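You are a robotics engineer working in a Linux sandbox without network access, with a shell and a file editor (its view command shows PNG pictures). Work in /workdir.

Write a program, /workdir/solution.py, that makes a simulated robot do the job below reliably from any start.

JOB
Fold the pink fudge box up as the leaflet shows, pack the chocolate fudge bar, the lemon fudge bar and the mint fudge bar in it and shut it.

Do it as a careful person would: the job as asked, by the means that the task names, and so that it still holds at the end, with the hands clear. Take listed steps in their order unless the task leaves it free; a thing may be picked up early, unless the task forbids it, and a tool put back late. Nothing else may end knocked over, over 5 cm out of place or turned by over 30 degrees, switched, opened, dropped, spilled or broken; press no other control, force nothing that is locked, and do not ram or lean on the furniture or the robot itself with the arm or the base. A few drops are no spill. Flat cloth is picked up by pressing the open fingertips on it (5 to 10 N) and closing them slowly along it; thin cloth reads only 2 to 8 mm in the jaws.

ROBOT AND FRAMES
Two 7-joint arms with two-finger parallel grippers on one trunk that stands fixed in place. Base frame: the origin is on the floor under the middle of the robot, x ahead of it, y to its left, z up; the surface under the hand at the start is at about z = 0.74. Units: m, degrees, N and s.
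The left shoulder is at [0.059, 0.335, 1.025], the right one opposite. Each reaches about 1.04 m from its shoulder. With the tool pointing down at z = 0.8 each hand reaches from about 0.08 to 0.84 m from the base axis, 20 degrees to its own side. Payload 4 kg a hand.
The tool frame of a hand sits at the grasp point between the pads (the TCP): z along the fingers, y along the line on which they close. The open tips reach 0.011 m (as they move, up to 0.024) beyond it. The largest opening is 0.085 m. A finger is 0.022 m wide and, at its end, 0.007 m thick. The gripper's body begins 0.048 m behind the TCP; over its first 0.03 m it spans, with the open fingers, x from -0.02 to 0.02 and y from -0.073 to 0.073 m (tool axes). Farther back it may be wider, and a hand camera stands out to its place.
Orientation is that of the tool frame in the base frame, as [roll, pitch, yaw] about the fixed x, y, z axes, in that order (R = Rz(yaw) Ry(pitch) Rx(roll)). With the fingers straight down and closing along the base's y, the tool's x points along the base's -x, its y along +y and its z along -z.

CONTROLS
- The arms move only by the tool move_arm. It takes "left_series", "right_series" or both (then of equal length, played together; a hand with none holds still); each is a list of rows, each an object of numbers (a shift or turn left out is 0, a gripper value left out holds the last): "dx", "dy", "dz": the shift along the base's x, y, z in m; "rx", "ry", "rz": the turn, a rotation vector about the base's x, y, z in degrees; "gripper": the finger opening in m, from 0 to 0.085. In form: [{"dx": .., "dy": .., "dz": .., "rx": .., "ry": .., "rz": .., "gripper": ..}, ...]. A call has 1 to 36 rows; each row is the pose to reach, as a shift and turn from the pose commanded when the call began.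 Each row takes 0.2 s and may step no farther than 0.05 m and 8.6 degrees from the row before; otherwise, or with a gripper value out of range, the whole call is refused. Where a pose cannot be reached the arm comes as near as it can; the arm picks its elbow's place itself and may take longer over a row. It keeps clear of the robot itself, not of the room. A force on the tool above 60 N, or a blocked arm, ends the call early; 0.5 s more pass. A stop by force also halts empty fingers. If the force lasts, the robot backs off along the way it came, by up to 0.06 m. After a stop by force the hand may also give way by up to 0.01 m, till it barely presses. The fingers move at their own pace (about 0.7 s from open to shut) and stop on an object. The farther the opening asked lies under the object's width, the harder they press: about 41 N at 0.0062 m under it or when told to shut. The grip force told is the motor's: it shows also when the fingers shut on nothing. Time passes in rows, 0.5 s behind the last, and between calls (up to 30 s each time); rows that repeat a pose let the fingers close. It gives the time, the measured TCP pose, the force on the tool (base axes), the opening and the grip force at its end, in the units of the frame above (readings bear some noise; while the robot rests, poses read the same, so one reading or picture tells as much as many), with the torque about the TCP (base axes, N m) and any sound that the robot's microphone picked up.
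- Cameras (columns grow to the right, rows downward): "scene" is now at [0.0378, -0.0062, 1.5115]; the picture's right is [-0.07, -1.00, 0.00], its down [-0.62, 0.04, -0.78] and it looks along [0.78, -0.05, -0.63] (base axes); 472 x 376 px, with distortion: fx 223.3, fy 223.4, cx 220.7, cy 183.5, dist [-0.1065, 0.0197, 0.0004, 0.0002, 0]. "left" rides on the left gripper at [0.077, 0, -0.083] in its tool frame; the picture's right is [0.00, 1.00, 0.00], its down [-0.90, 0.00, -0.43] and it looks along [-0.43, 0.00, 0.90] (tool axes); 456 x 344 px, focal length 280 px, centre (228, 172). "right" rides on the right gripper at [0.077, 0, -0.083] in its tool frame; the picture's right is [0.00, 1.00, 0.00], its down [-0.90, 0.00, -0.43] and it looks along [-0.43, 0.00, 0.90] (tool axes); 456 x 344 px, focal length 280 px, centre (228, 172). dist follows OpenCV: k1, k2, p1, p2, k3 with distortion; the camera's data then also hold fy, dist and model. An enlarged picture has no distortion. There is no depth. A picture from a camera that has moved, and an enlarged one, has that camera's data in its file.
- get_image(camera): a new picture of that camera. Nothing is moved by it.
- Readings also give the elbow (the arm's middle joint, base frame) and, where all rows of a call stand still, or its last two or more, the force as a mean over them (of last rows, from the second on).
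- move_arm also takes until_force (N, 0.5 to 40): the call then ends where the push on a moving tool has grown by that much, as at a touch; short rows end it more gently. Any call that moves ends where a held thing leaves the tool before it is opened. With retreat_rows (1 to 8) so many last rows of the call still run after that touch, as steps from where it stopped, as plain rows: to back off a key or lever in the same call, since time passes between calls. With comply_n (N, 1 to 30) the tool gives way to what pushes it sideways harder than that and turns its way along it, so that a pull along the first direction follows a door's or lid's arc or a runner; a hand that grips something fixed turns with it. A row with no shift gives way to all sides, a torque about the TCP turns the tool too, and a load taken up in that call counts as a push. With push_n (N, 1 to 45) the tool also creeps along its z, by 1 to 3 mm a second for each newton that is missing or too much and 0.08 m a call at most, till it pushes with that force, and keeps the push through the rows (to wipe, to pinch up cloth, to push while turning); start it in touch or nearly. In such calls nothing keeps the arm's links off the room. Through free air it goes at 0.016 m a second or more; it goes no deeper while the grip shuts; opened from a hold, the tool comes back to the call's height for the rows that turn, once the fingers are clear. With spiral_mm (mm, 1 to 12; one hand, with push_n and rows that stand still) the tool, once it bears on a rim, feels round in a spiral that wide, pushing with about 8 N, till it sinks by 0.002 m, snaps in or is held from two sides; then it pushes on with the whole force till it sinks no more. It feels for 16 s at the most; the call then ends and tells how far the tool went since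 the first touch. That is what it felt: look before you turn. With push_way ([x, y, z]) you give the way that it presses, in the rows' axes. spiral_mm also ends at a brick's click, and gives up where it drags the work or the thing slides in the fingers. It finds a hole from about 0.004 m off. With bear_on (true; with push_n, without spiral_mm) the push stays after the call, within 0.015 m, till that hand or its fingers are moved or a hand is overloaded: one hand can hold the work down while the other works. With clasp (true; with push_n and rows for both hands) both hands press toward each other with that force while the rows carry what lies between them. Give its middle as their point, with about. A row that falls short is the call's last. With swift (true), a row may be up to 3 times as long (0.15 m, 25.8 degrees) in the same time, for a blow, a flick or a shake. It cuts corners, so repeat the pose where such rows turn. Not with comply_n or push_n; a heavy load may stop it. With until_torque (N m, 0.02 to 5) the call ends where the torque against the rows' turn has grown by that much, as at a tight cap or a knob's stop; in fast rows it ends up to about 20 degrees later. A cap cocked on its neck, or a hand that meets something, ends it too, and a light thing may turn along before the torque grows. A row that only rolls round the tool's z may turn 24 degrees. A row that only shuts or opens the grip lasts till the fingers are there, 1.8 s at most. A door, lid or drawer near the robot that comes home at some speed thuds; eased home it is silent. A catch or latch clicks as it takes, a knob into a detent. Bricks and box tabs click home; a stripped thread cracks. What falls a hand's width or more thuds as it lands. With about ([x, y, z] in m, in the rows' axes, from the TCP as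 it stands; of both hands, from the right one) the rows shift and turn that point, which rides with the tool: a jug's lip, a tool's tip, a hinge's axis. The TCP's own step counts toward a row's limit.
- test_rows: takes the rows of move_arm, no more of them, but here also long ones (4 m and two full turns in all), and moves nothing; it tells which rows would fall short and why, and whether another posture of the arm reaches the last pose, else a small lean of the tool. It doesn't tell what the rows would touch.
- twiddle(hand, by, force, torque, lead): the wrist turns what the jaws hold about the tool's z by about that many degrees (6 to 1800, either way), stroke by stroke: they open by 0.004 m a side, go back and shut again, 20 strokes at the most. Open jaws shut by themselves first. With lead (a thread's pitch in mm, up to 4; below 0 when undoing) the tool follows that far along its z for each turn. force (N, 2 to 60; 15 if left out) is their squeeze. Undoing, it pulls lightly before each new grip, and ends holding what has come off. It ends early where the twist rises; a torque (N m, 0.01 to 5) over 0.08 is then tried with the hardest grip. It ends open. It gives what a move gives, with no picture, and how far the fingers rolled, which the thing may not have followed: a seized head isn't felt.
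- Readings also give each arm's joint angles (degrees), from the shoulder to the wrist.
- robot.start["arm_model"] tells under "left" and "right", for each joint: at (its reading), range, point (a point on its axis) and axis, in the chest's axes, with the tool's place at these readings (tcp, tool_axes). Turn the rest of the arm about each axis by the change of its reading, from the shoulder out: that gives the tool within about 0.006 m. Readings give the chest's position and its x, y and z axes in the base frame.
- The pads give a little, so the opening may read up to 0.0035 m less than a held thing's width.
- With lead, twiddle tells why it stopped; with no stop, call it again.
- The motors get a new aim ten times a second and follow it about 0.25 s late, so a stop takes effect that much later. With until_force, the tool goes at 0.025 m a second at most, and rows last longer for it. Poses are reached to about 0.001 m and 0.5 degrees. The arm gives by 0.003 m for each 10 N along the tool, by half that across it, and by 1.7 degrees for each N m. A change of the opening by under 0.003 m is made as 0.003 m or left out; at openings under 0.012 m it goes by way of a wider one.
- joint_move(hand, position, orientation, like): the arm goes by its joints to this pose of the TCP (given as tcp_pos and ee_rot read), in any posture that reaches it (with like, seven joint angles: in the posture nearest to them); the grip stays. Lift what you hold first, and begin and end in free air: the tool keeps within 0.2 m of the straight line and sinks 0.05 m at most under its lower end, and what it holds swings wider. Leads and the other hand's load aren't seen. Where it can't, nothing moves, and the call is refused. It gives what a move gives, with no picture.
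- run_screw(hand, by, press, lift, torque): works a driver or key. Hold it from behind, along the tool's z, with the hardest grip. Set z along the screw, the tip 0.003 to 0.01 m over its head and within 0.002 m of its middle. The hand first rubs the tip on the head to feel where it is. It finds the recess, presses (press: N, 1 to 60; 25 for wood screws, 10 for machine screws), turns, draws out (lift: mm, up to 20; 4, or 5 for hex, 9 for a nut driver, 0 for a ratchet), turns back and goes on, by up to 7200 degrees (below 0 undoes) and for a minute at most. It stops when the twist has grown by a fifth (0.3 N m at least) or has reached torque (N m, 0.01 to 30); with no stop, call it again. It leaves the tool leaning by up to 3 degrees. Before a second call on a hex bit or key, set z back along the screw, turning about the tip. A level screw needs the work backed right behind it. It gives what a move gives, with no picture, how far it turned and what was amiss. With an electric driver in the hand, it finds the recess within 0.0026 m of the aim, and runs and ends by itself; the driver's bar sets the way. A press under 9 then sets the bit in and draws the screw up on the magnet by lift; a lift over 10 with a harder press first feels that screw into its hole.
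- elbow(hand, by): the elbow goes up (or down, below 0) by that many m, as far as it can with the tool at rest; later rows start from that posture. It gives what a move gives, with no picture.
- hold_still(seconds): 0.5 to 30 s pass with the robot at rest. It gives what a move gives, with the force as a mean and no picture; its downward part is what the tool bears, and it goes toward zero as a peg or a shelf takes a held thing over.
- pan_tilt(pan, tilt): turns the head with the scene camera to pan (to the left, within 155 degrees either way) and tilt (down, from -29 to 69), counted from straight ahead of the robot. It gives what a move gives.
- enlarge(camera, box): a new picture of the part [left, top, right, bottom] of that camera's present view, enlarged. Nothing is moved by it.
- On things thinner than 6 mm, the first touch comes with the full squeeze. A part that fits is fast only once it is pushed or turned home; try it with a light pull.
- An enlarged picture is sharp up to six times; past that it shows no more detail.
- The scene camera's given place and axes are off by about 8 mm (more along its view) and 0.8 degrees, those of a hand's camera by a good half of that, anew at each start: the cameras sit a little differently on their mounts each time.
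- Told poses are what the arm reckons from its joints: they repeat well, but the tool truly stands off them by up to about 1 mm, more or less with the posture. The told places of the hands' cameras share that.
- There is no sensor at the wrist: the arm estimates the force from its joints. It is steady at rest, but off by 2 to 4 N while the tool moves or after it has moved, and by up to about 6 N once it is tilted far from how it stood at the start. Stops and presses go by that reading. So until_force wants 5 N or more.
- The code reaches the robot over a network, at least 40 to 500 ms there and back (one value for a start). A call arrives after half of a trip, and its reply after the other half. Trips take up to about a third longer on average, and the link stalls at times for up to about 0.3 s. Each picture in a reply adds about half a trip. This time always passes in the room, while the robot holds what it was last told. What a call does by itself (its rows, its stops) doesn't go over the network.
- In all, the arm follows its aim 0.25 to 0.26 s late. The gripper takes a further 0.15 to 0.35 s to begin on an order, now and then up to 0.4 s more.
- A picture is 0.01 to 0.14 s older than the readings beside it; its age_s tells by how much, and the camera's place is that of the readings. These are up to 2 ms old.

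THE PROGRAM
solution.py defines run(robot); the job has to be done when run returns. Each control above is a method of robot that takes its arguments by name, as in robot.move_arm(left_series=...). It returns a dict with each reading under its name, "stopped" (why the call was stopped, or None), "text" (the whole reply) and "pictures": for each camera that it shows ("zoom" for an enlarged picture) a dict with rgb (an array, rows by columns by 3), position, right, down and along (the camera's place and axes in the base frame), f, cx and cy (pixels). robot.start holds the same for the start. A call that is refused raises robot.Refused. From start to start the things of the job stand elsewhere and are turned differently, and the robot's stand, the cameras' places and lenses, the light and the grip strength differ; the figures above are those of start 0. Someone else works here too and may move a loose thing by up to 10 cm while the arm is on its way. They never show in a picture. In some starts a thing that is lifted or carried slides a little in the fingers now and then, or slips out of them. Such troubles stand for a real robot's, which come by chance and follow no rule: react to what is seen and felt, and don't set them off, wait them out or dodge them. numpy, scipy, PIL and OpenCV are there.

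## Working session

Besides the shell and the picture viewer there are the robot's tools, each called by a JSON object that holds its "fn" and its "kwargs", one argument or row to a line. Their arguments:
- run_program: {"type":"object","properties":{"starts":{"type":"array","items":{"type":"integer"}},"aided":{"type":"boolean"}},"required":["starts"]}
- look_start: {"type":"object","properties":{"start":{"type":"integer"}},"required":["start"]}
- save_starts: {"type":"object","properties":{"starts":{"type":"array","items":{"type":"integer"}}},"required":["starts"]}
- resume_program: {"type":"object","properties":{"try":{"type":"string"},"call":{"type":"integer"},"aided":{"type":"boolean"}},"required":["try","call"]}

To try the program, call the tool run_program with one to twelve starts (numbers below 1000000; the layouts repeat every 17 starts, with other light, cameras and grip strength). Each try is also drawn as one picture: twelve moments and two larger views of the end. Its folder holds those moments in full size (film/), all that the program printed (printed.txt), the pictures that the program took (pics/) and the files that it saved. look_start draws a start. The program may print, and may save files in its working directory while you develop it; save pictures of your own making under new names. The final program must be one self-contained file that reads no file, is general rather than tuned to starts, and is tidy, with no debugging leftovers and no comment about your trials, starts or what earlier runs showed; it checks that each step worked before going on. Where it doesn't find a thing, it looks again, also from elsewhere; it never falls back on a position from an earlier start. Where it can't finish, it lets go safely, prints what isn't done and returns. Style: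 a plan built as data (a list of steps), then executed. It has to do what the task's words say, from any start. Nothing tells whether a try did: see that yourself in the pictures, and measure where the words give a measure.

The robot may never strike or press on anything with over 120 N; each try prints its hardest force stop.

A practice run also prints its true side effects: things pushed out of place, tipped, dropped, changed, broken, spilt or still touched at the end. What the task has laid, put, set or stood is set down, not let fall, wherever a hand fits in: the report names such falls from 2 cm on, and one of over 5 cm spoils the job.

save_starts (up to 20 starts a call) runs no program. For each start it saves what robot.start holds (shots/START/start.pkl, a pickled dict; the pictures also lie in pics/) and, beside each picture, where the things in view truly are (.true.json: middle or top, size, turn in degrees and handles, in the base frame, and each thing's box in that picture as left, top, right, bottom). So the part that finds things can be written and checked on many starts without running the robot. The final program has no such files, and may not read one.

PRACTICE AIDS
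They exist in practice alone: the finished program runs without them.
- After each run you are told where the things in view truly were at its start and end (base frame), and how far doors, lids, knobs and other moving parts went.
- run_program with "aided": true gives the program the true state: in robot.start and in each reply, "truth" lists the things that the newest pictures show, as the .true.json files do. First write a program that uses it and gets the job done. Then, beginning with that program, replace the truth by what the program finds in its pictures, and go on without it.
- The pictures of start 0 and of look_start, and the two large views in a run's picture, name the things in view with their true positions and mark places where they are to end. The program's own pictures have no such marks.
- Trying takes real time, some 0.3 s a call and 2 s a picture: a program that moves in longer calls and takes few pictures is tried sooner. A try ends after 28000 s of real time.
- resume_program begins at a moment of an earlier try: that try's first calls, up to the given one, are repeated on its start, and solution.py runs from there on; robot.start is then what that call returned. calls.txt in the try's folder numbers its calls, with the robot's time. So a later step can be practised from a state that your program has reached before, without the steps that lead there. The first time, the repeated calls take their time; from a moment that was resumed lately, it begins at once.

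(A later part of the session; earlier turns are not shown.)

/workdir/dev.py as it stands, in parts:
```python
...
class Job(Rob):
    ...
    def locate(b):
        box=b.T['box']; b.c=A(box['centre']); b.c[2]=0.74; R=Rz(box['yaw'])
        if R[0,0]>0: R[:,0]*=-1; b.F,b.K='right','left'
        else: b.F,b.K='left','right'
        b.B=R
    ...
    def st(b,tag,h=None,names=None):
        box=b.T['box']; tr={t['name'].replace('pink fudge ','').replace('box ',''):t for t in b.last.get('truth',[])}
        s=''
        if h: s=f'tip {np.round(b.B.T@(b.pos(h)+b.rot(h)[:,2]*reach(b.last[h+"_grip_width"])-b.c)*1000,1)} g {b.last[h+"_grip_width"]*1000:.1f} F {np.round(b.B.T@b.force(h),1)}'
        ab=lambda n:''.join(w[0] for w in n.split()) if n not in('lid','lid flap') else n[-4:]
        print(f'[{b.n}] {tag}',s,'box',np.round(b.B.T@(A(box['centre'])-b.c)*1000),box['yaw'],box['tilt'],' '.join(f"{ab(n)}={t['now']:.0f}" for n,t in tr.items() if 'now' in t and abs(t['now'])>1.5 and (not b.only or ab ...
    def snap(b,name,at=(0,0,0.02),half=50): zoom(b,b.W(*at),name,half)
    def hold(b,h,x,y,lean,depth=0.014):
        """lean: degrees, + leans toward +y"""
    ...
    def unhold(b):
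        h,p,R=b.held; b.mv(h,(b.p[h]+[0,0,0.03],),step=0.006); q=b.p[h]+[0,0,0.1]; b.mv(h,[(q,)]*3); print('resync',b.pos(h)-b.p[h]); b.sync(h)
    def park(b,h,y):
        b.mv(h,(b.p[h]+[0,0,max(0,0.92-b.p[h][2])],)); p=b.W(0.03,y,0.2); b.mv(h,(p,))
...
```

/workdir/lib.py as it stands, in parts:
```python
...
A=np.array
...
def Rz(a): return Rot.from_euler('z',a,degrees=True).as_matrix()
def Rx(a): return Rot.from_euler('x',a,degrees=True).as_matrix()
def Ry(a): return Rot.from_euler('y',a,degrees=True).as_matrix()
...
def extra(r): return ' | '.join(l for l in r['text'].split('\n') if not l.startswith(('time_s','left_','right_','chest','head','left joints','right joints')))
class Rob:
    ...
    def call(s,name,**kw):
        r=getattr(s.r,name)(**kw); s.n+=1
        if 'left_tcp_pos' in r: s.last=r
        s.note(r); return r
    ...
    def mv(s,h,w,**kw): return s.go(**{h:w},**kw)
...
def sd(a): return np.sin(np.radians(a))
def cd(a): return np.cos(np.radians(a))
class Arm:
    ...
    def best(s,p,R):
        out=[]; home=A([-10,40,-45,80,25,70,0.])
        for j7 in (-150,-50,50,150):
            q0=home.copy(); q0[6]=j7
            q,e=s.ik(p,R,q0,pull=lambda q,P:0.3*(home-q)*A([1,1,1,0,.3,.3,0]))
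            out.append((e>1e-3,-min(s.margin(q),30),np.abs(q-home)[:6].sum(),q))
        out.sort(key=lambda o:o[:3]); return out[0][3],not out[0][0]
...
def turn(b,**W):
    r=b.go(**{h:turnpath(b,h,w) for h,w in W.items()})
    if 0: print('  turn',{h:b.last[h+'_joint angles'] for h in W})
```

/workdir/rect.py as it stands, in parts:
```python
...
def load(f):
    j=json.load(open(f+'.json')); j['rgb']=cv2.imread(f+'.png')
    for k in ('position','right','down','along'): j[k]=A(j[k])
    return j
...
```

{"fn": "resume_program", "kwargs": {
  "try": "runs/036_start16",
  "call": 79,
  "aided": true
}}

```text
start 16: the program ran to its end; ended at 268 s after 16 calls; force stops 0; side effects: fudge box is still touched; picture: runs/037_start16/film.png
truly, at the start (base frame, m): pink fudge box middle [0.571, -0.003, 0.741], turned 173.0 degrees; chocolate fudge bar middle [0.808, 0.163, 0.753], turned -80.0 degrees; pink fudge box inside top [0.571, -0.005, 0.743], turned 173.0 degrees; lemon fudge bar middle [0.806, 0.007, 0.753], turned -93.0 degrees; mint fudge bar middle [0.805, -0.129, 0.753], turned -101.0 degrees; pink fudge box inner wall middle [0.593, 0.165, 0.741], turned to -0.0 degrees (shut 90.0, open 0.0); pink fudge box wall top middle [0.589, 0.137, 0.741], turned to -0.0 degrees (shut 90.0, open 0.0); pink fudge box right front ear middle [0.479, 0.123, 0.741], turned to -0.0 degrees (shut 90.0, open 0.0); pink fudge box front wall middle [0.586, 0.109, 0.741], turned to -0.0 degrees (shut 90.0, open 0.0); letter o tile middle [0.678, 0.493, 0.753], turned -81.0 degrees; pink fudge box right lid wing middle [0.446, -0.211, 0.741], turned to 0.0 degrees (shut 90.0, open 0.0); pink fudge box right back ear middle [0.451, -0.1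, 0.741], turned to 0.0 degrees (shut 90.0, open 0.0); pink fudge box left front ear middle [0.692, 0.095, 0.741], turned to -0.0 degrees (shut 90.0, open 0.0); pink fudge box lid middle [0.543, -0.22, 0.741], turned to 0.0 degrees (shut 90.0, open 0.0); letter t tile middle [0.743, 0.493, 0.753], turned -81.0 degrees; pink fudge box back wall middle [0.557, -0.114, 0.741], turned to -0.0 degrees (shut 90.0, open 0.0)
truly, at the end (base frame, m): pink fudge box middle [0.577, 0.001, 0.741], turned 172.0 degrees; chocolate fudge bar middle [0.808, 0.163, 0.753], turned -80.0 degrees; pink fudge box inside top [0.577, -0.001, 0.743], turned 172.0 degrees; lemon fudge bar middle [0.806, 0.007, 0.753], turned -93.0 degrees; mint fudge bar middle [0.805, -0.129, 0.753], turned -101.0 degrees; pink fudge box right back ear middle [0.513, -0.074, 0.768], turned to 90.4 degrees (shut 90.0, open 0.0); pink fudge box left back ear middle [0.619, -0.092, 0.768], turned to 83.4 degrees (shut 90.0, open 0.0); pink fudge box wall top middle [0.588, 0.084, 0.793], turned to 76.5 degrees (shut 90.0, open 0.0); pink fudge box back wall middle [0.562, -0.11, 0.742], turned to 0.3 degrees (shut 90.0, open 0.0); pink fudge box left side middle [0.658, -0.01, 0.767], turned to 88.6 degrees (shut 90.0, open 0.0); pink fudge box right side middle [0.495, 0.012, 0.767], turned to 88.6 degrees (shut 90.0, open 0.0); pink fudge box inner wall middle [0.588, 0.08, 0.769], turned to 102.4 degrees (shut 90.0, open 0.0); pink fudge box front wall middle [0.588, 0.087, 0.767], turned to 89.6 degrees (shut 90.0, open 0.0); pink fudge box right front ear middle [0.536, 0.091, 0.768], turned to 89.6 degrees (shut 90.0, open 0.0); pink fudge box left front ear middle [0.64, 0.076, 0.768], turned to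 89.6 degrees (shut 90.0, open 0.0); pink fudge box lid middle [0.547, -0.216, 0.742], turned to -0.3 degrees (shut 90.0, open 0.0)
truly, parts that move: pink fudge box inner wall turns from 90 (shut) to 0 (open) degrees: -0 at the start, -0 to 106.9 on the way, 102.4 at the end; pink fudge box wall top turns from 90 (shut) to 0 (open) degrees: -0 at the start, -0 to 97.4 on the way, 76.5 at the end; pink fudge box right front ear turns from 90 (shut) to 0 (open) degrees: -0 at the start, -0 to 103.1 on the way, 89.6 at the end; pink fudge box front wall turns from 90 (shut) to 0 (open) degrees: -0 at the start, -0 to 91 on the way, 89.6 at the end; pink fudge box right lid wing turns from 90 (shut) to 0 (open) degrees: 0 at the start, 0 to 0 on the way, 0 at the end; pink fudge box right back ear turns from 90 (shut) to 0 (open) degrees: 0 at the start, 0 to 90.4 on the way, 90.4 at the end; pink fudge box left front ear turns from 90 (shut) to 0 (open) degrees: -0 at the start, -0 to 98.9 on the way, 89.6 at the end; pink fudge box lid turns from 90 (shut) to 0 (open) degrees: 0 at the start, -0.5 to 0 on the way, -0.3 at the end
[2] 155 tip [  0.1 -75.1  13. ] g 26.9 F [-2.  -0.7  2.3] box [-1. -0.  1.] 172.0 0 iw=58 fw=89 wt=97 ls=90 rs=90
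  STOP stopped in row 3 (left hand): the held thing left the tool; the comman
  STOP stopped in row 1 (left hand): the held thing left the tool; the comman
[5] 0.024 tip [  0.1 -76.7  16.1] g 24.6 F [-1.1 -2.  -0.5] box [-1. -0.  1.] 172.0 0 iw=61 wt=97 fw=89 ls=90 rs=90

[6] 0.02 tip [ -0.1 -78.1  18.6] g 21.8 F [ 1.1 -2.6 -3.4] box [-1. -0.  1.] 172.0 0 wt=96 iw=63 fw=89 ls=90 rs=90

[7] 0.016 tip [ -0.6 -79.   19.9] g 20.3 F [-0.6  0.5 -6.9] box [-1. -1.  1.] 172.0 0 wt=93 iw=68 fw=89 ls=90 rs=90

[8] 0.012 tip [ -0.3 -82.3  23. ] g 15.6 F [-1.9 -1.9 -8.7] box [-1. -1.  1.] 172.0 0 wt=77 iw=91 fw=89 ls=89 rs=88

[9] 0.008 tip [  0.3 -85.3  26.7] g 9.7 F [-1.8 -4.7 -7.4] box [-1. -2.  1.] 172.0 0 wt=74 iw=107 fw=90 ls=88 rs=88

[10] 0.0 tip [ -0.1 -85.3  27.1] g 9.7 F [ -3.3  -4.3 -11.1] box [-2. -2.  2.] 172.0 0 wt=73 iw=107 fw=90 ls=88 rs=88

[12] down tip [ -0.2 -85.2  26.6] g 9.7 F [ 6.  -6.2 17. ] box [-2. -2.  1.] 172.0 0 wt=74 iw=107 fw=90 ls=88 rs=88

[13] open tip [ -0.2 -85.   26. ] g 11.7 F [-1.8 -1.9 -0.2] box [-2. -2.  1.] 172.0 0 wt=76 iw=103 fw=90 ls=88 rs=88

[15] rel tip [  0.2 -83.6 114.8] g 40.6 F [-0.3 -2.3 -1.1] box [-2. -2.  1.] 172.0 0 wt=76 ls=89 rs=89 iw=102 fw=90
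```

```bash
cd /workdir
cat > solution.py <<'E'
import sys
sys.path.insert(0,'/workdir')
from dev import *
def run(robot):
    b=Job(robot); b.held=(b.K,0,0); b.only=('fw','wt','iw','rs','ls','bw'); h=b.F
    P=lambda z: b.P((0,-0.082,z),[0,0,-1],[1,0,0],0)
    b.mv(h,[P(0.1),P(0.1),P(0.06)])
    for z in (0.05,0.045,0.04,0.035):
        r=b.mv(h,[P(z)]*3,step=0.004); b.st(z,h); print(extra(r),[k for k in r if 'sound' in k])
    b.call('hold_still',seconds=8)
    b.mv(h,[P(0.06),P(0.1)]); b.st('rel',h); b.unhold(); b.park(b.K,0.2); b.park(b.F,-0.3); b.snap('h',(0,-0.05,0.02),35); b.st('end')
E
```

```text
(no output)
```

{"fn": "resume_program", "kwargs": {
  "try": "runs/037_start16",
  "call": 94,
  "aided": true
}}

```text
start 16: the program ran to its end; ended at 295 s after 15 calls; force stops 0; side effects: none; picture: runs/038_start16/film.png
truly, at the start (base frame, m): pink fudge box middle [0.571, -0.003, 0.741], turned 173.0 degrees; chocolate fudge bar middle [0.808, 0.163, 0.753], turned -80.0 degrees; pink fudge box inside top [0.571, -0.005, 0.743], turned 173.0 degrees; lemon fudge bar middle [0.806, 0.007, 0.753], turned -93.0 degrees; mint fudge bar middle [0.805, -0.129, 0.753], turned -101.0 degrees; pink fudge box inner wall middle [0.593, 0.165, 0.741], turned to -0.0 degrees (shut 90.0, open 0.0); pink fudge box wall top middle [0.589, 0.137, 0.741], turned to -0.0 degrees (shut 90.0, open 0.0); pink fudge box right front ear middle [0.479, 0.123, 0.741], turned to -0.0 degrees (shut 90.0, open 0.0); pink fudge box front wall middle [0.586, 0.109, 0.741], turned to -0.0 degrees (shut 90.0, open 0.0); letter o tile middle [0.678, 0.493, 0.753], turned -81.0 degrees; pink fudge box right lid wing middle [0.446, -0.211, 0.741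], turned to 0.0 degrees (shut 90.0, open 0.0); pink fudge box right back ear middle [0.451, -0.1, 0.741], turned to 0.0 degrees (shut 90.0, open 0.0); pink fudge box left front ear middle [0.692, 0.095, 0.741], turned to -0.0 degrees (shut 90.0, open 0.0); pink fudge box lid middle [0.543, -0.22, 0.741], turned to 0.0 degrees (shut 90.0, open 0.0); letter t tile middle [0.743, 0.493, 0.753], turned -81.0 degrees; pink fudge box back wall middle [0.557, -0.114, 0.741], turned to -0.0 degrees (shut 90.0, open 0.0)
truly, at the end (base frame, m): pink fudge box middle [0.574, -0.001, 0.741], turned 172.0 degrees; chocolate fudge bar middle [0.808, 0.163, 0.753], turned -80.0 degrees; pink fudge box inside top [0.574, -0.003, 0.743], turned 172.0 degrees; lemon fudge bar middle [0.806, 0.007, 0.753], turned -93.0 degrees; mint fudge bar middle [0.805, -0.129, 0.753], turned -101.0 degrees; pink fudge box lid middle [0.545, -0.218, 0.741], turned to -0.0 degrees (shut 90.0, open 0.0); pink fudge box right back ear middle [0.51, -0.076, 0.767], turned to 90.3 degrees (shut 90.0, open 0.0); pink fudge box right lid wing middle [0.448, -0.209, 0.742], turned to 0.1 degrees (shut 90.0, open 0.0); pink fudge box back wall middle [0.559, -0.112, 0.741], turned to -0.0 degrees (shut 90.0, open 0.0); pink fudge box left back ear middle [0.615, -0.094, 0.767], turned to 83.4 degrees (shut 90.0, open 0.0); pink fudge box lid flap middle [0.531, -0.32, 0.742], turned to 0.0 degrees (shut 90.0, open 0.0); pink fudge box left lid wing middle [0.64, -0.235, 0.742], turned to 0.1 degrees (shut 90.0, open 0.0); pink fudge box wall top middle [0.585, 0.082, 0.792], turned to 92.1 degrees (shut 90.0, open 0.0); cake pillar middle [0.53, -0.395, 0.767], turned -90.0 degrees; pink fudge box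 right side middle [0.493, 0.01, 0.767], turned to 89.5 degrees (shut 90.0, open 0.0); cake pillar middle [0.598, -0.395, 0.767], turned -90.0 degrees
truly, parts that move: pink fudge box inner wall turns from 90 (shut) to 0 (open) degrees: -0 at the start, -0 to 106.9 on the way, 87.1 at the end; pink fudge box wall top turns from 90 (shut) to 0 (open) degrees: -0 at the start, -0 to 97.4 on the way, 92.1 at the end; pink fudge box right front ear turns from 90 (shut) to 0 (open) degrees: -0 at the start, -0 to 90.8 on the way, 89.6 at the end; pink fudge box front wall turns from 90 (shut) to 0 (open) degrees: -0 at the start, -0 to 90.5 on the way, 89.4 at the end; pink fudge box right lid wing turns from 90 (shut) to 0 (open) degrees: 0 at the start, 0 to 0.1 on the way, 0.1 at the end; pink fudge box right back ear turns from 90 (shut) to 0 (open) degrees: 0 at the start, 0 to 90.4 on the way, 90.3 at the end; pink fudge box left front ear turns from 90 (shut) to 0 (open) degrees: -0 at the start, -0 to -0 on the way, -0 at the end; pink fudge box lid turns from 90 (shut) to 0 (open) degrees: 0 at the start, -0.5 to 0 on the way, -0 at the end
[3] 0.05 tip [ -0.6 -81.6  54.9] g 0.0 F [ 1.8 -1.2  9.5] box [0. 0. 1.] 172.0 0 wt=81 iw=98 fw=90 ls=89 rs=89
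heard: click, click []
[4] 0.045 tip [ -0.8 -80.7  54.5] g 0.0 F [ 4.5 -1.4 17.2] box [0. 0. 1.] 172.0 0 wt=82 iw=97 fw=90 ls=89 rs=89
 []
[5] 0.04 tip [ -1.  -80.6  54. ] g 0.0 F [ 6.7 -1.4 23.6] box [0. 0. 1.] 172.0 0 wt=87 iw=92 fw=90 ls=89 rs=89
 []
[6] 0.035 tip [ -0.9 -80.3  53.7] g 0.0 F [ 9.5 -2.3 31.8] box [0. 0. 1.] 172.0 0 wt=90 iw=89 fw=90 ls=89 rs=89
 []
[8] rel tip [  0.  -81.5  99.5] g 0.0 F [-1.6 -1.7 -0.3] box [-1. -0.  1.] 172.0 0 wt=92 ls=90 rs=90 iw=87 fw=89
resync [-0.0053 -0.0033 -0.0227]
[15] end  box [3. 2. 1.] 172.0 0 wt=92 rs=90
```

```bash
cd /workdir
cat >> dev.py <<'E'
    def sweep(b,h,o,d,L,amax,xx,hold=6):
        g=0.02; z0=-0.0005; r=L-0.010; o=A(o); d=A(d)
        R=lambda u,z: b.P((*(o+d*(u+0.011)),z),[0,0,-1],xx,g)
        arc=lambda a: R(r*cd(a),z0+r*sd(a))
        turn(b,**{h:R(L+0.008,0.1)})
        b.mv(h,[R(L+0.008,0.02),R(L+0.008,z0),R(L+0.008,z0)])
        b.mv(h,arc(0),step=0.004); b.st('edge',h)
        b.mv(h,[arc(a) for a in np.linspace(0,amax,27)]); b.call('hold_still',seconds=hold); b.st('top',h)
        b.mv(h,[arc(a) for a in np.linspace(amax,60,7)]+[R(0.04,0.04),R(0.04,0.1)]); b.st('rel',h)
    def shift(b,dx,dy):
        h=b.F; b.locate()
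        def P(z,g,x=0,y=0):
            p,R,_=b.P((x,-0.0833+y,z),[0,0,-1],[1,0,0],0.009); return p,R,g
        turn(b,**{h:P(0.1,0.04)})
        b.mv(h,[P(0.025,0.04),P(0.025,0.04),P(0.025,0),P(0.025,0),P(0.027,0),P(0.027,0,dx,dy),P(0.025,0,dx,dy),P(0.025,0,dx,dy),P(0.025,0.04,dx,dy),P(0.025,0.04,dx,dy),P(0.12,0.04,dx,dy)],step=0.02)
        b.st('shift',h); b.locate()
E
cat > solution.py <<'E'
import sys
sys.path.insert(0,'/workdir')
from dev import *
def run(robot):
    b=Job(robot); b.only=('bw','lid','flap','rlw','llw')
    b.shift(0.03,-0.09); b.park(b.K,0.35)
    b.hold(b.F,0,0.21,-35)
    b.locate(); b.sweep(b.K,(0.077,0.25),(1,0),0.042,150,[1,0,0])
    b.locate(); b.sweep(b.K,(-0.077,0.25),(-1,0),0.042,150,[1,0,0])
    b.locate(); b.sweep(b.K,(0,0.3004),(0,1),0.042,175,[0,1,0])
    b.unhold(); b.park(b.F,-0.2); b.park(b.K,0.35); b.snap('a',(0,0.1,0.02),60); b.st('end')
E
```

```text
(no output)
```

{"fn": "resume_program", "kwargs": {
  "try": "runs/038_start16",
  "call": 109,
  "aided": true
}}

```text
start 16: the program ran to its end; ended at 411 s after 34 calls; force stops 0; side effects: none; picture: runs/039_start16/film.png
truly, at the start (base frame, m): pink fudge box middle [0.571, -0.003, 0.741], turned 173.0 degrees; chocolate fudge bar middle [0.808, 0.163, 0.753], turned -80.0 degrees; pink fudge box inside top [0.571, -0.005, 0.743], turned 173.0 degrees; lemon fudge bar middle [0.806, 0.007, 0.753], turned -93.0 degrees; mint fudge bar middle [0.805, -0.129, 0.753], turned -101.0 degrees; pink fudge box inner wall middle [0.593, 0.165, 0.741], turned to -0.0 degrees (shut 90.0, open 0.0); pink fudge box wall top middle [0.589, 0.137, 0.741], turned to -0.0 degrees (shut 90.0, open 0.0); pink fudge box right front ear middle [0.479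, 0.123, 0.741], turned to -0.0 degrees (shut 90.0, open 0.0); pink fudge box front wall middle [0.586, 0.109, 0.741], turned to -0.0 degrees (shut 90.0, open 0.0); letter o tile middle [0.678, 0.493, 0.753], turned -81.0 degrees; pink fudge box right lid wing middle [0.446, -0.211, 0.741], turned to 0.0 degrees (shut 90.0, open 0.0); pink fudge box right back ear middle [0.451, -0.1, 0.741], turned to 0.0 degrees (shut 90.0, open 0.0); pink fudge box left front ear middle [0.692, 0.095, 0.741], turned to -0.0 degrees (shut 90.0, open 0.0); pink fudge box lid middle [0.543, -0.22, 0.741], turned to 0.0 degrees (shut 90.0, open 0.0); letter t tile middle [0.743, 0.493, 0.753], turned -81.0 degrees; pink fudge box back wall middle [0.557, -0.114, 0.741], turned to -0.0 degrees (shut 90.0, open 0.0)
truly, at the end (base frame, m): pink fudge box middle [0.561, 0.09, 0.741], turned 172.0 degrees; chocolate fudge bar middle [0.808, 0.163, 0.753], turned -80.0 degrees; pink fudge box inside top [0.56, 0.089, 0.743], turned 172.0 degrees; lemon fudge bar middle [0.806, 0.007, 0.753], turned -93.0 degrees; mint fudge bar middle [0.805, -0.129, 0.753], turned -101.0 degrees; pink fudge box wall top middle [0.572, 0.173, 0.793], turned to 90.5 degrees (shut 90.0, open 0.0); pink fudge box lid flap middle [0.519, -0.203, 0.762], turned to 102.2 degrees (shut 90.0, open 0.0); pink fudge box front wall middle [0.573, 0.176, 0.767], turned to 89.4 degrees (shut 90.0, open 0.0); pink fudge box right front ear middle [0.52, 0.18, 0.767], turned to 89.6 degrees (shut 90.0, open 0.0); pink fudge box inner wall middle [0.572, 0.169, 0.767], turned to 88.7 degrees (shut 90.0, open 0.0); cake pillar middle [0.53, -0.395, 0.767], turned -90.0 degrees; pink fudge box right lid wing middle [0.45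, -0.119, 0.761], turned to 81.9 degrees (shut 90.0, open 0.0); pink fudge box lid middle [0.53, -0.127, 0.741], turned to -0.0 degrees (shut 90.0, open 0.0); pink fudge box left lid wing middle [0.606, -0.141, 0.761], turned to 86.8 degrees (shut 90.0, open 0.0); cake pillar middle [0.598, -0.395, 0.767], turned -90.0 degrees; pink fudge box right side middle [0.48, 0.102, 0.767], turned to 89.4 degrees (shut 90.0, open 0.0)
truly, parts that move: pink fudge box inner wall turns from 90 (shut) to 0 (open) degrees: -0 at the start, -0 to 102.5 on the way, 88.7 at the end; pink fudge box wall top turns from 90 (shut) to 0 (open) degrees: -0 at the start, -0 to 92.1 on the way, 90.5 at the end; pink fudge box right front ear turns from 90 (shut) to 0 (open) degrees: -0 at the start, -0 to 90.8 on the way, 89.6 at the end; pink fudge box front wall turns from 90 (shut) to 0 (open) degrees: -0 at the start, -0 to 90.5 on the way, 89.4 at the end; pink fudge box right lid wing turns from 90 (shut) to 0 (open) degrees: 0 at the start, 0 to 139.7 on the way, 81.9 at the end; pink fudge box right back ear turns from 90 (shut) to 0 (open) degrees: 0 at the start, 0 to 90.4 on the way, 90.2 at the end; pink fudge box left front ear turns from 90 (shut) to 0 (open) degrees: -0 at the start, -0 to -0 on the way, -0 at the end; pink fudge box lid turns from 90 (shut) to 0 (open) degrees: 0 at the start, -0.4 to 0.2 on the way, -0 at the end
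[4] shift tip [  30.8 -172.2  122.7] g 40.6 F [-0.8 -1.5 -0.2] box [ 30. -90.   1.] 172.0 0 
[12] edge tip [126.1 251.8  -0. ] g 19.9 F [8.8 1.9 1.6] box [-2.  2.  2.] 172.0 0 
[14] top tip [ 60.1 249.4  19.1] g 19.9 F [1.6 1.7 4. ] box [-5.  2.  2.] 173.0 0 rlw=140
[15] rel tip [128.3 250.2 100.6] g 19.9 F [0.1 2.5 0.3] box [-5.  2.  2.] 173.0 0 rlw=82
[18] edge tip [-128.3  252.3    2.5] g 19.9 F [-11.6   0.9  -1.4] box [0. 0. 2.] 172.0 0 llw=3 rlw=82
[20] top tip [-60.2 250.4  18.6] g 19.9 F [0.8 2.6 3.9] box [-0.  1.  2.] 172.0 0 llw=148 rlw=82
[21] rel tip [-127.   251.1  101.1] g 19.9 F [ 0.8  2.7 -0.9] box [-0.  1.  2.] 172.0 0 rlw=82 llw=87
[24] edge tip [  0.4 353.8   0.3] g 19.9 F [ 2.6 15.9  3.3] box [0. 0. 2.] 172.0 0 rlw=82 llw=87
[26] top tip [  0.3 280.1   7. ] g 19.9 F [2.6 3.6 9.3] box [ 0. -1.  2.] 172.0 0 flap=172 rlw=82 llw=87
[27] rel tip [  0.4 352.2 100.6] g 19.9 F [ 0.2  0.5 -0.6] box [ 0. -1.  2.] 172.0 0 rlw=82 llw=87 flap=102
resync [-0.0008  0.0012 -0.0235]
[34] end  box [ 2. -3.  1.] 172.0 0 flap=102 rlw=82 llw=87
```

```bash
cd /workdir
cat >> dev.py <<'E'
    def pitch_back(b,amax=75):
        h=b.K; lean=-10; b.locate()
        def P(a,g,up=0):
            M=Rx(-a); o=A([0,0.0866,0.0015])
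            z=M@A([0,-sd(lean),-cd(lean)]); t=o+M@(A([0.0816,0.025,0.02])-o)+[0,0,0.002*min(1,a/10)+up]
            p,R,_=b.P(t,z,M@A([0,-1,0]),0); return p,R,g
        turn(b,**{h:P(0,0.04,0.09)})
        b.mv(h,[P(0,0.04),P(0,0.04),P(0,0),P(0,0)]); b.st('grip',h)
        b.mv(h,[P(a,0) for a in range(0,amax+1,5)]); b.call('hold_still',seconds=5); b.st('top',h); b.snap('e',(0,0.1,0.05),80)
        b.mv(h,[P(a,0) for a in range(amax,-1,-5)]+[P(0,0),P(0,0.04),P(0,0.04),P(0,0.04,0.2)]); b.st('rel',h)
    def lidpose(b,bw,la,t,back=0,a=0.135,dy=0):
        q=A([0.0866+dy,0.0015])+0.051*A([cd(bw),sd(bw)])+a*A([cd(bw+la),sd(bw+la)])+(0.0015+back)*A([sd(bw+la),-cd(bw+la)])
        z=A([0,-sd(t),-cd(t)]); x=A([0,-cd(t),sd(t)]); n=A([0,-sd(bw+la),cd(bw+la)])
        return b.P(A([0,q[0],q[1]])-0.011*np.clip((x@n)/0.05,-1,1)*x,z,x,0)
    def shut(b):
        h=b.K; b.locate(); th0=b.T['back wall']['now']
        p,R,g=b.lidpose(th0,0,65,0.02); p2=p+b.B@A([0,0.08,0]); turn(b,**{h:(p2+[0,0,0.15],R,g)})
        b.mv(h,[(p2,R,g),(p,R,g)]); b.st('under',h)
        b.mv(h,[b.lidpose(t,0,65) for t in np.linspace(th0,90,12)]); b.st('90',h)
        for T,U in ((0,20),(20,40),(40,55),(55,70),(70,80),(80,90),(90,93)):
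            r=b.mv(h,[b.lidpose(90,t,np.interp(t,[0,90],[65,20])) for t in np.linspace(T,U,7)]); b.st(U,h); print(extra(r),end='')
            if U in(40,70,90): b.snap('s%d'%U,(0,0,0.05),50)
        b.call('hold_still',seconds=10)
        b.mv(h,[b.lidpose(90,90,20,0.02),b.lidpose(90,90,20,0.12)]); b.st('rel',h); b.call('hold_still',seconds=10); b.st('end',h); b.park(h,0.3); b.snap('t',(0,0,0.05),40)
E
cat > solution.py <<'E'
import sys
sys.path.insert(0,'/workdir')
from dev import *
def run(robot):
    b=Job(robot); b.only=('bw','lid','flap','rlw','llw')
    b.pitch_back(); b.locate(); b.hold(b.F,0,-0.045,-35); b.st('held'); 
    h,p,R=b.held; b.unhold(); b.park(b.F,-0.3)
    b.shut()
E
sed -i 's/b.locate(); b.hold(b.F,0,-0.045,-35); b.st(.held.); //; s/h,p,R=b.held; b.unhold(); //' solution.py; cat solution.py
```

```text
import sys
sys.path.insert(0,'/workdir')
from dev import *
def run(robot):
    b=Job(robot); b.only=('bw','lid','flap','rlw','llw')
    b.pitch_back(); 
    b.park(b.F,-0.3)
    b.shut()
```

{"fn": "resume_program", "kwargs": {
  "try": "runs/039_start16",
  "call": 143,
  "aided": true
}}

```text
start 16: the program ran to its end; ended at 491 s after 28 calls; force stops 0; side effects: none; picture: runs/040_start16/film.png
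truly, at the start (base frame, m): pink fudge box middle [0.571, -0.003, 0.741], turned 173.0 degrees; chocolate fudge bar middle [0.808, 0.163, 0.753], turned -80.0 degrees; pink fudge box inside top [0.571, -0.005, 0.743], turned 173.0 degrees; lemon fudge bar middle [0.806, 0.007, 0.753], turned -93.0 degrees; mint fudge bar middle [0.805, -0.129, 0.753], turned -101.0 degrees; pink fudge box inner wall middle [0.593, 0.165, 0.741], turned to -0.0 degrees (shut 90.0, open 0.0); pink fudge box wall top middle [0.589, 0.137, 0.741], turned to -0.0 degrees (shut 90.0, open 0.0); pink fudge box right front ear middle [0.479, 0.123, 0.741], turned to -0.0 degrees (shut 90.0, open 0.0); pink fudge box front wall middle [0.586, 0.109, 0.741], turned to -0.0 degrees (shut 90.0, open 0.0); letter o tile middle [0.678, 0.493, 0.753], turned -81.0 degrees; pink fudge box right lid wing middle [0.446, -0.211, 0.741], turned to 0.0 degrees (shut 90.0, open 0.0); pink fudge box right back ear middle [0.451, -0.1, 0.741], turned to 0.0 degrees (shut 90.0, open 0.0); pink fudge box left front ear middle [0.692, 0.095, 0.741], turned to -0.0 degrees (shut 90.0, open 0.0); pink fudge box lid middle [0.543, -0.22, 0.741], turned to 0.0 degrees (shut 90.0, open 0.0); letter t tile middle [0.743, 0.493, 0.753], turned -81.0 degrees; pink fudge box back wall middle [0.557, -0.114, 0.741], turned to -0.0 degrees (shut 90.0, open 0.0)
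truly, at the end (base frame, m): pink fudge box middle [0.607, 0.421, 0.741], turned 172.0 degrees; chocolate fudge bar middle [0.808, 0.163, 0.753], turned -80.0 degrees; pink fudge box inside top [0.607, 0.419, 0.743], turned 172.0 degrees; lemon fudge bar middle [0.806, 0.007, 0.753], turned -93.0 degrees; mint fudge bar middle [0.805, -0.129, 0.753], turned -101.0 degrees; pink fudge box right back ear middle [0.543, 0.346, 0.767], turned to 89.3 degrees (shut 90.0, open 0.0); pink fudge box right side middle [0.527, 0.432, 0.767], turned to 90.2 degrees (shut 90.0, open 0.0); pink fudge box wall top middle [0.62, 0.503, 0.793], turned to 90.5 degrees (shut 90.0, open 0.0); pink fudge box left back ear middle [0.648, 0.327, 0.767], turned to 83.8 degrees (shut 90.0, open 0.0); pink fudge box back wall middle [0.592, 0.313, 0.755], turned to 30.5 degrees (shut 90.0, open 0.0); pink fudge box right lid wing middle [0.5, 0.24, 0.827], turned to 81.8 degrees (shut 90.0, open 0.0); pink fudge box inner wall middle [0.619, 0.499, 0.767], turned to 88.7 degrees (shut 90.0, open 0.0); pink fudge box left side middle [0.688, 0.409, 0.767], turned to 89.2 degrees (shut 90.0, open 0.0); pink fudge box front wall middle [0.62, 0.506, 0.767], turned to 89.4 degrees (shut 90.0, open 0.0); pink fudge box lid middle [0.578, 0.222, 0.809], turned to -0.2 degrees (shut 90.0, open 0.0); pink fudge box left lid wing middle [0.657, 0.217, 0.827], turned to 86.7 degrees (shut 90.0, open 0.0)
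truly, parts that move: pink fudge box inner wall turns from 90 (shut) to 0 (open) degrees: -0 at the start, -0 to 88.7 on the way, 88.7 at the end; pink fudge box wall top turns from 90 (shut) to 0 (open) degrees: -0 at the start, -0 to 92.1 on the way, 90.5 at the end; pink fudge box right front ear turns from 90 (shut) to 0 (open) degrees: -0 at the start, -0 to 89.6 on the way, 89.6 at the end; pink fudge box front wall turns from 90 (shut) to 0 (open) degrees: -0 at the start, -0 to 89.4 on the way, 89.4 at the end; pink fudge box right lid wing turns from 90 (shut) to 0 (open) degrees: 0 at the start, 0 to 139.7 on the way, 81.8 at the end; pink fudge box right back ear turns from 90 (shut) to 0 (open) degrees: 0 at the start, 0 to 90.3 on the way, 89.3 at the end; pink fudge box left front ear turns from 90 (shut) to 0 (open) degrees: -0 at the start, -0 to 89.6 on the way, 89.6 at the end; pink fudge box lid turns from 90 (shut) to 0 (open) degrees: 0 at the start, -0.9 to 3.4 on the way, -0.2 at the end
[3] grip tip [81.  24.8 20.3] g 2.7 F [-0.4  1.9  1.4] box [-1. -0.  1.] 172.0 0 rlw=82
[5] top tip [81.5 88.4 68.1] g 2.7 F [ 6.1 -0.6 -1.8] box [ 0. 63. 87.] 172.0 75 bw=73 rlw=82 lid=2
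[7] rel tip [ 80.9  24.6 221.5] g 40.2 F [-0.4  2.1 -0.8] box [0. 0. 1.] 172.0 0 rlw=82 bw=28
[11] under tip [ -0.3 265.4  60.2] g 0.0 F [ 6.6  0.2 -3.4] box [0. 0. 1.] 172.0 0 flap=102 llw=87 rlw=82 bw=28
[12] 90 tip [ -0.3  93.  177.3] g 0.0 F [ 6.7  0.9 -3.4] box [   1. -115.   17.] 172.0 11 flap=102 llw=87 rlw=82 bw=42
[13] 20 tip [ -0.6  48.6 170.9] g 0.0 F [ 5.1 -0.3 -3.1] box [   1. -164.   13.] 172.0 8 flap=102 lid=2 llw=87 rlw=82 bw=44
[14] 40 tip [ -0.7   8.5 148.5] g 0.0 F [ 5.9  1.4 -1.8] box [   1. -222.    5.] 172.0 2 flap=102 lid=2 llw=87 rlw=82 bw=44
[16] 55 tip [  0.1 -30.7 136.6] g 0.0 F [ 3.8  0.8 -2.6] box [   1. -270.    2.] 172.0 0 flap=102 lid=2 llw=87 rlw=82 bw=44
[17] 70 tip [  0.1 -49.9 105. ] g 0.0 F [ 4.6  0.5 -1.4] box [   1. -287.    2.] 172.0 0 flap=102 lid=2 llw=87 rlw=82 bw=41
[19] 80 tip [  0.1 -56.   81.8] g 0.0 F [ 2.8  1.7 -0.8] box [  -0. -315.    1.] 172.0 0 flap=102 llw=87 rlw=82 bw=34
[20] 90 tip [  0.1 -58.3  57.3] g 0.0 F [ 2.2  1.3 -1. ] box [   0. -333.    1.] 172.0 0 flap=102 llw=87 rlw=82 bw=28
[22] 93 tip [ -0.2 -59.   50.5] g 0.0 F [ 3.2  0.5 -0.1] box [   1. -334.    1.] 172.0 0 flap=102 llw=87 rlw=82 bw=28
[24] rel tip [ -0.5 -58.6 177.5] g 0.0 F [ 3.4  0.9 -2.4] box [   1. -334.    1.] 172.0 0 flap=102 llw=87 rlw=82 bw=30
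[25] end tip [ -0.5 -58.6 177.4] g 0.0 F [ 3.3  0.8 -2.5] box [   1. -334.    1.] 172.0 0 flap=102 llw=87 rlw=82 bw=30
```

```bash
cd /workdir
python3 - <<'E'
import pickle,json,numpy as np
from lib import *
s=pickle.load(open('shots/16/start.pkl','rb'))
print(s['arm_model']['left']['range'], s['arm_model']['left']['point'])
for i in range(17):
    T=json.load(open(f'shots/{i}/pics/000_scene.true.json')) if False else None
import glob
print(glob.glob('shots/0/*'),glob.glob('shots/0/pics/*'))
E
```

```text
[[-175.0, 175.0], [-126.0, 126.0], [-175.0, 175.0], [2.0, 145.0], [-175.0, 175.0], [-117.0, 117.0], [-175.0, 175.0]] [[0.06, 0.33, -0.1284], [0.057, 0.3345, 0.0], [0.186, 0.4274, 0.138], [0.3158, 0.5115, 0.2807], [0.4701, 0.3715, 0.2715], [0.5497, 0.302, 0.2644], [0.5498, 0.3019, 0.0969]]
['shots/0/start.pkl', 'shots/0/pics'] ['shots/0/pics/000_scene.png', 'shots/0/pics/000_left.json', 'shots/0/pics/000_left.png', 'shots/0/pics/000_scene.json', 'shots/0/pics/000_scene.true.json', 'shots/0/pics/000_right.true.json', 'shots/0/pics/000_right.png', 'shots/0/pics/000_left.true.json', 'shots/0/pics/000_right.json']
```

View /workdir/v/plan.png

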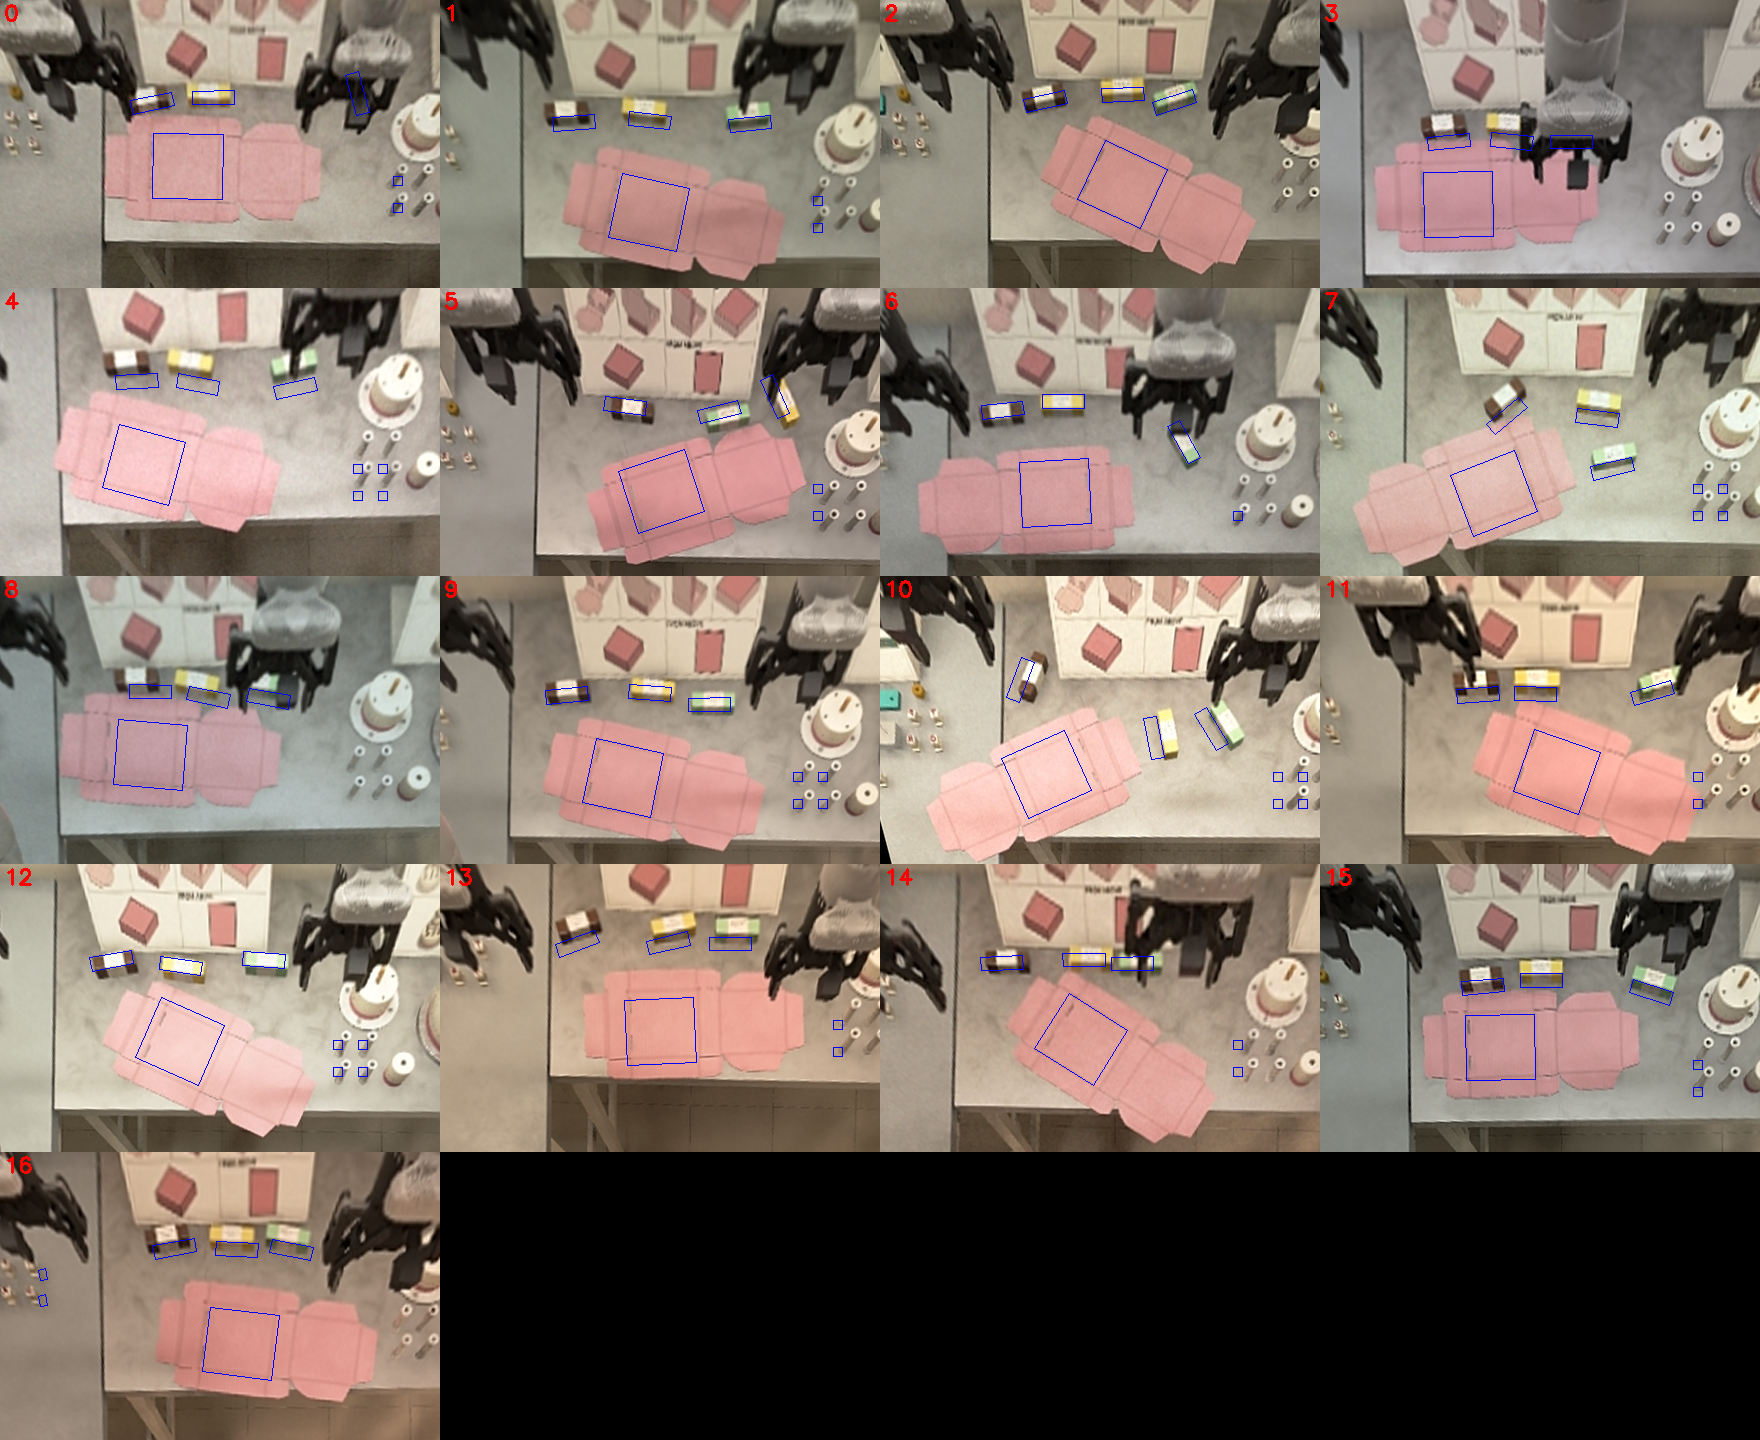

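```bash
cd /workdir && cat > lay.py <<'E'
import pickle,json,glob,numpy as np
def layout(i):
    T={}
    for f in glob.glob(f'shots/{i}/pics/*.true.json'):
        d=json.load(open(f)); d=d if isinstance(d,list) else d.get('things',d)
        for t in d: T.setdefault(t['name'],t)
    return T
E
python3 - <<'E'
from lay import *
from lib import *
print(layout(0)['lemon fudge bar'])
for i in range(17):
    T=layout(i); s=pickle.load(open(f'shots/{i}/start.pkl','rb'))
    sh={h:A(s['chest position'])+A(s['chest axes']).T@A(s['arm_model'][h]['point'][1]) for h in('left','right')}
    b=T['pink fudge box']; out=f"{i} sh {sh['left']} box {b['centre'][:2]} {b['yaw']}"
    for n in('chocolate','lemon','mint'):
        t=T.get(n+' fudge bar')
        if not t: out+=' | ?'; continue
        c=A(t['centre']); R=Rz(t['yaw']); best=None
        for h in sh:
            for be in range(-40,41,2):
                for al in range(-40,41,5):
                    z=R@Rx(be)@Ry(al)@A([0,0,-1]); w=c-z*0.31
                    if np.linalg.norm(w-sh[h])<0.722:
                        k=3*abs(be)+abs(al)
                        if best is None or k<best[0]: best=(k,h[0],be,al)
        out+=f" | {c[0]:.2f},{c[1]:.2f},{t['yaw']:.0f} {best[1:]}"
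    print(out)
E
```

```text
{'name': 'lemon fudge bar', 'centre': [0.806, 0.066, 0.753], 'size': [0.105, 0.034, 0.026], 'yaw': -89.0, 'tilt': 0, 'foot_top_z': [0.74, 0.766], 'box': [182, 204, 205, 214]}
0 sh [0.0591 0.3352 1.0248] box [0.633, 0.13] 179.0 | 0.79,0.22,-78 ('l', 0, -15) | 0.81,0.07,-89 ('l', 10, -15) | 0.82,-0.29,15 ('r', 0, -10)
1 sh [0.0573 0.335  1.0246] box [0.518, 0.077] 168.0 | 0.74,0.26,-86 ('l', 0, 0) | 0.75,0.08,-96 ('l', 2, -5) | 0.74,-0.18,96 ('r', 0, 0)
2 sh [0.0581 0.3351 1.0247] box [0.589, -0.007] 155.0 | 0.80,0.19,-78 ('l', 0, -20) | 0.81,-0.01,-88 ('l', 14, -20) | 0.79,-0.14,-72 ('r', 8, 0)
3 sh [0.0626 0.3348 1.0249] box [0.539, 0.253] -179.0 | 0.69,0.28,-85 ('l', 0, 0) | 0.70,0.12,-95 ('l', 0, 0) | 0.69,-0.03,-90 ('r', 0, 0)
4 sh [0.063  0.3343 1.0247] box [0.607, 0.24] 165.0 | 0.82,0.26,-87 ('l', 8, 0) | 0.81,0.10,-101 ('l', 12, 0) | 0.80,-0.14,103 ('r', -8, -5)
5 sh [0.0579 0.3349 1.0248] box [0.541, 0.046] -162.0 | 0.76,0.14,-97 ('l', 0, -5) | 0.78,-0.24,-156 ('r', 0, 5) | 0.74,-0.10,-76 ('r', 0, 5)
6 sh [0.0566 0.334  1.0248] box [0.537, 0.161] 3.0 | 0.74,0.29,-84 ('l', 0, 0) | 0.77,0.14,-90 ('l', 2, -5) | 0.67,-0.16,-151 ('r', 0, 0)
7 sh [0.0563 0.3337 1.025 ] box [0.537, 0.165] 21.0 | 0.73,0.13,130 ('l', 0, 0) | 0.72,-0.09,83 ('r', 0, 0) | 0.60,-0.13,103 ('l', 0, 0)
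8 sh [0.0632 0.3342 1.0249] box [0.602, 0.224] 175.0 | 0.76,0.22,-91 ('l', 0, 0) | 0.75,0.08,-102 ('l', 2, 0) | 0.74,-0.07,-100 ('r', 0, 5)
9 sh [0.0635 0.3342 1.0246] box [0.545, 0.142] 168.0 | 0.75,0.28,-85 ('l', 0, 0) | 0.76,0.07,-94 ('l', 4, 0) | 0.73,-0.07,-89 ('r', 0, 0)
10 sh [0.0589 0.3352 1.0248] box [0.554, 0.184] 24.0 | 0.79,0.25,-21 ('l', 0, -5) | 0.65,-0.09,-169 ('r', 0, 0) | 0.67,-0.23,-148 ('r', 0, 0)
11 sh [0.0591 0.3353 1.0247] box [0.56, 0.008] 161.0 | 0.75,0.20,-86 ('l', 0, 0) | 0.76,0.06,-91 ('l', 2, -10) | 0.76,-0.23,-73 ('r', 0, 0)
12 sh [0.0616 0.335  1.0249] box [0.606, 0.15] 156.0 | 0.81,0.32,-80 ('l', 4, -5) | 0.80,0.15,-98 ('l', 8, 0) | 0.81,-0.06,-94 ('r', 10, 15)
13 sh [0.0576 0.3351 1.0248] box [0.631, 0.049] -177.0 | 0.85,0.26,-70 ('l', 6, -25) | 0.85,0.03,103 ('l', -10, 40) | 0.85,-0.12,-90 ('r', 18, 5)
14 sh [0.0557 0.3332 1.0248] box [0.611, 0.097] 148.0 | 0.80,0.29,-88 ('l', 6, 0) | 0.81,0.09,-90 ('l', 10, -15) | 0.80,-0.03,-89 ('r', 12, 10)
15 sh [0.0571 0.3347 1.0247] box [0.592, 0.148] -179.0 | 0.74,0.19,-85 ('l', 0, 0) | 0.76,0.04,-90 ('l', 4, -10) | 0.73,-0.23,-108 ('r', 0, 0)
16 sh [0.0569 0.3346 1.0248] box [0.571, -0.003] 173.0 | 0.81,0.16,-80 ('l', 6, -10) | 0.81,0.01,-93 ('r', 14, 15) | 0.81,-0.13,-101 ('r', 0, 30)
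```

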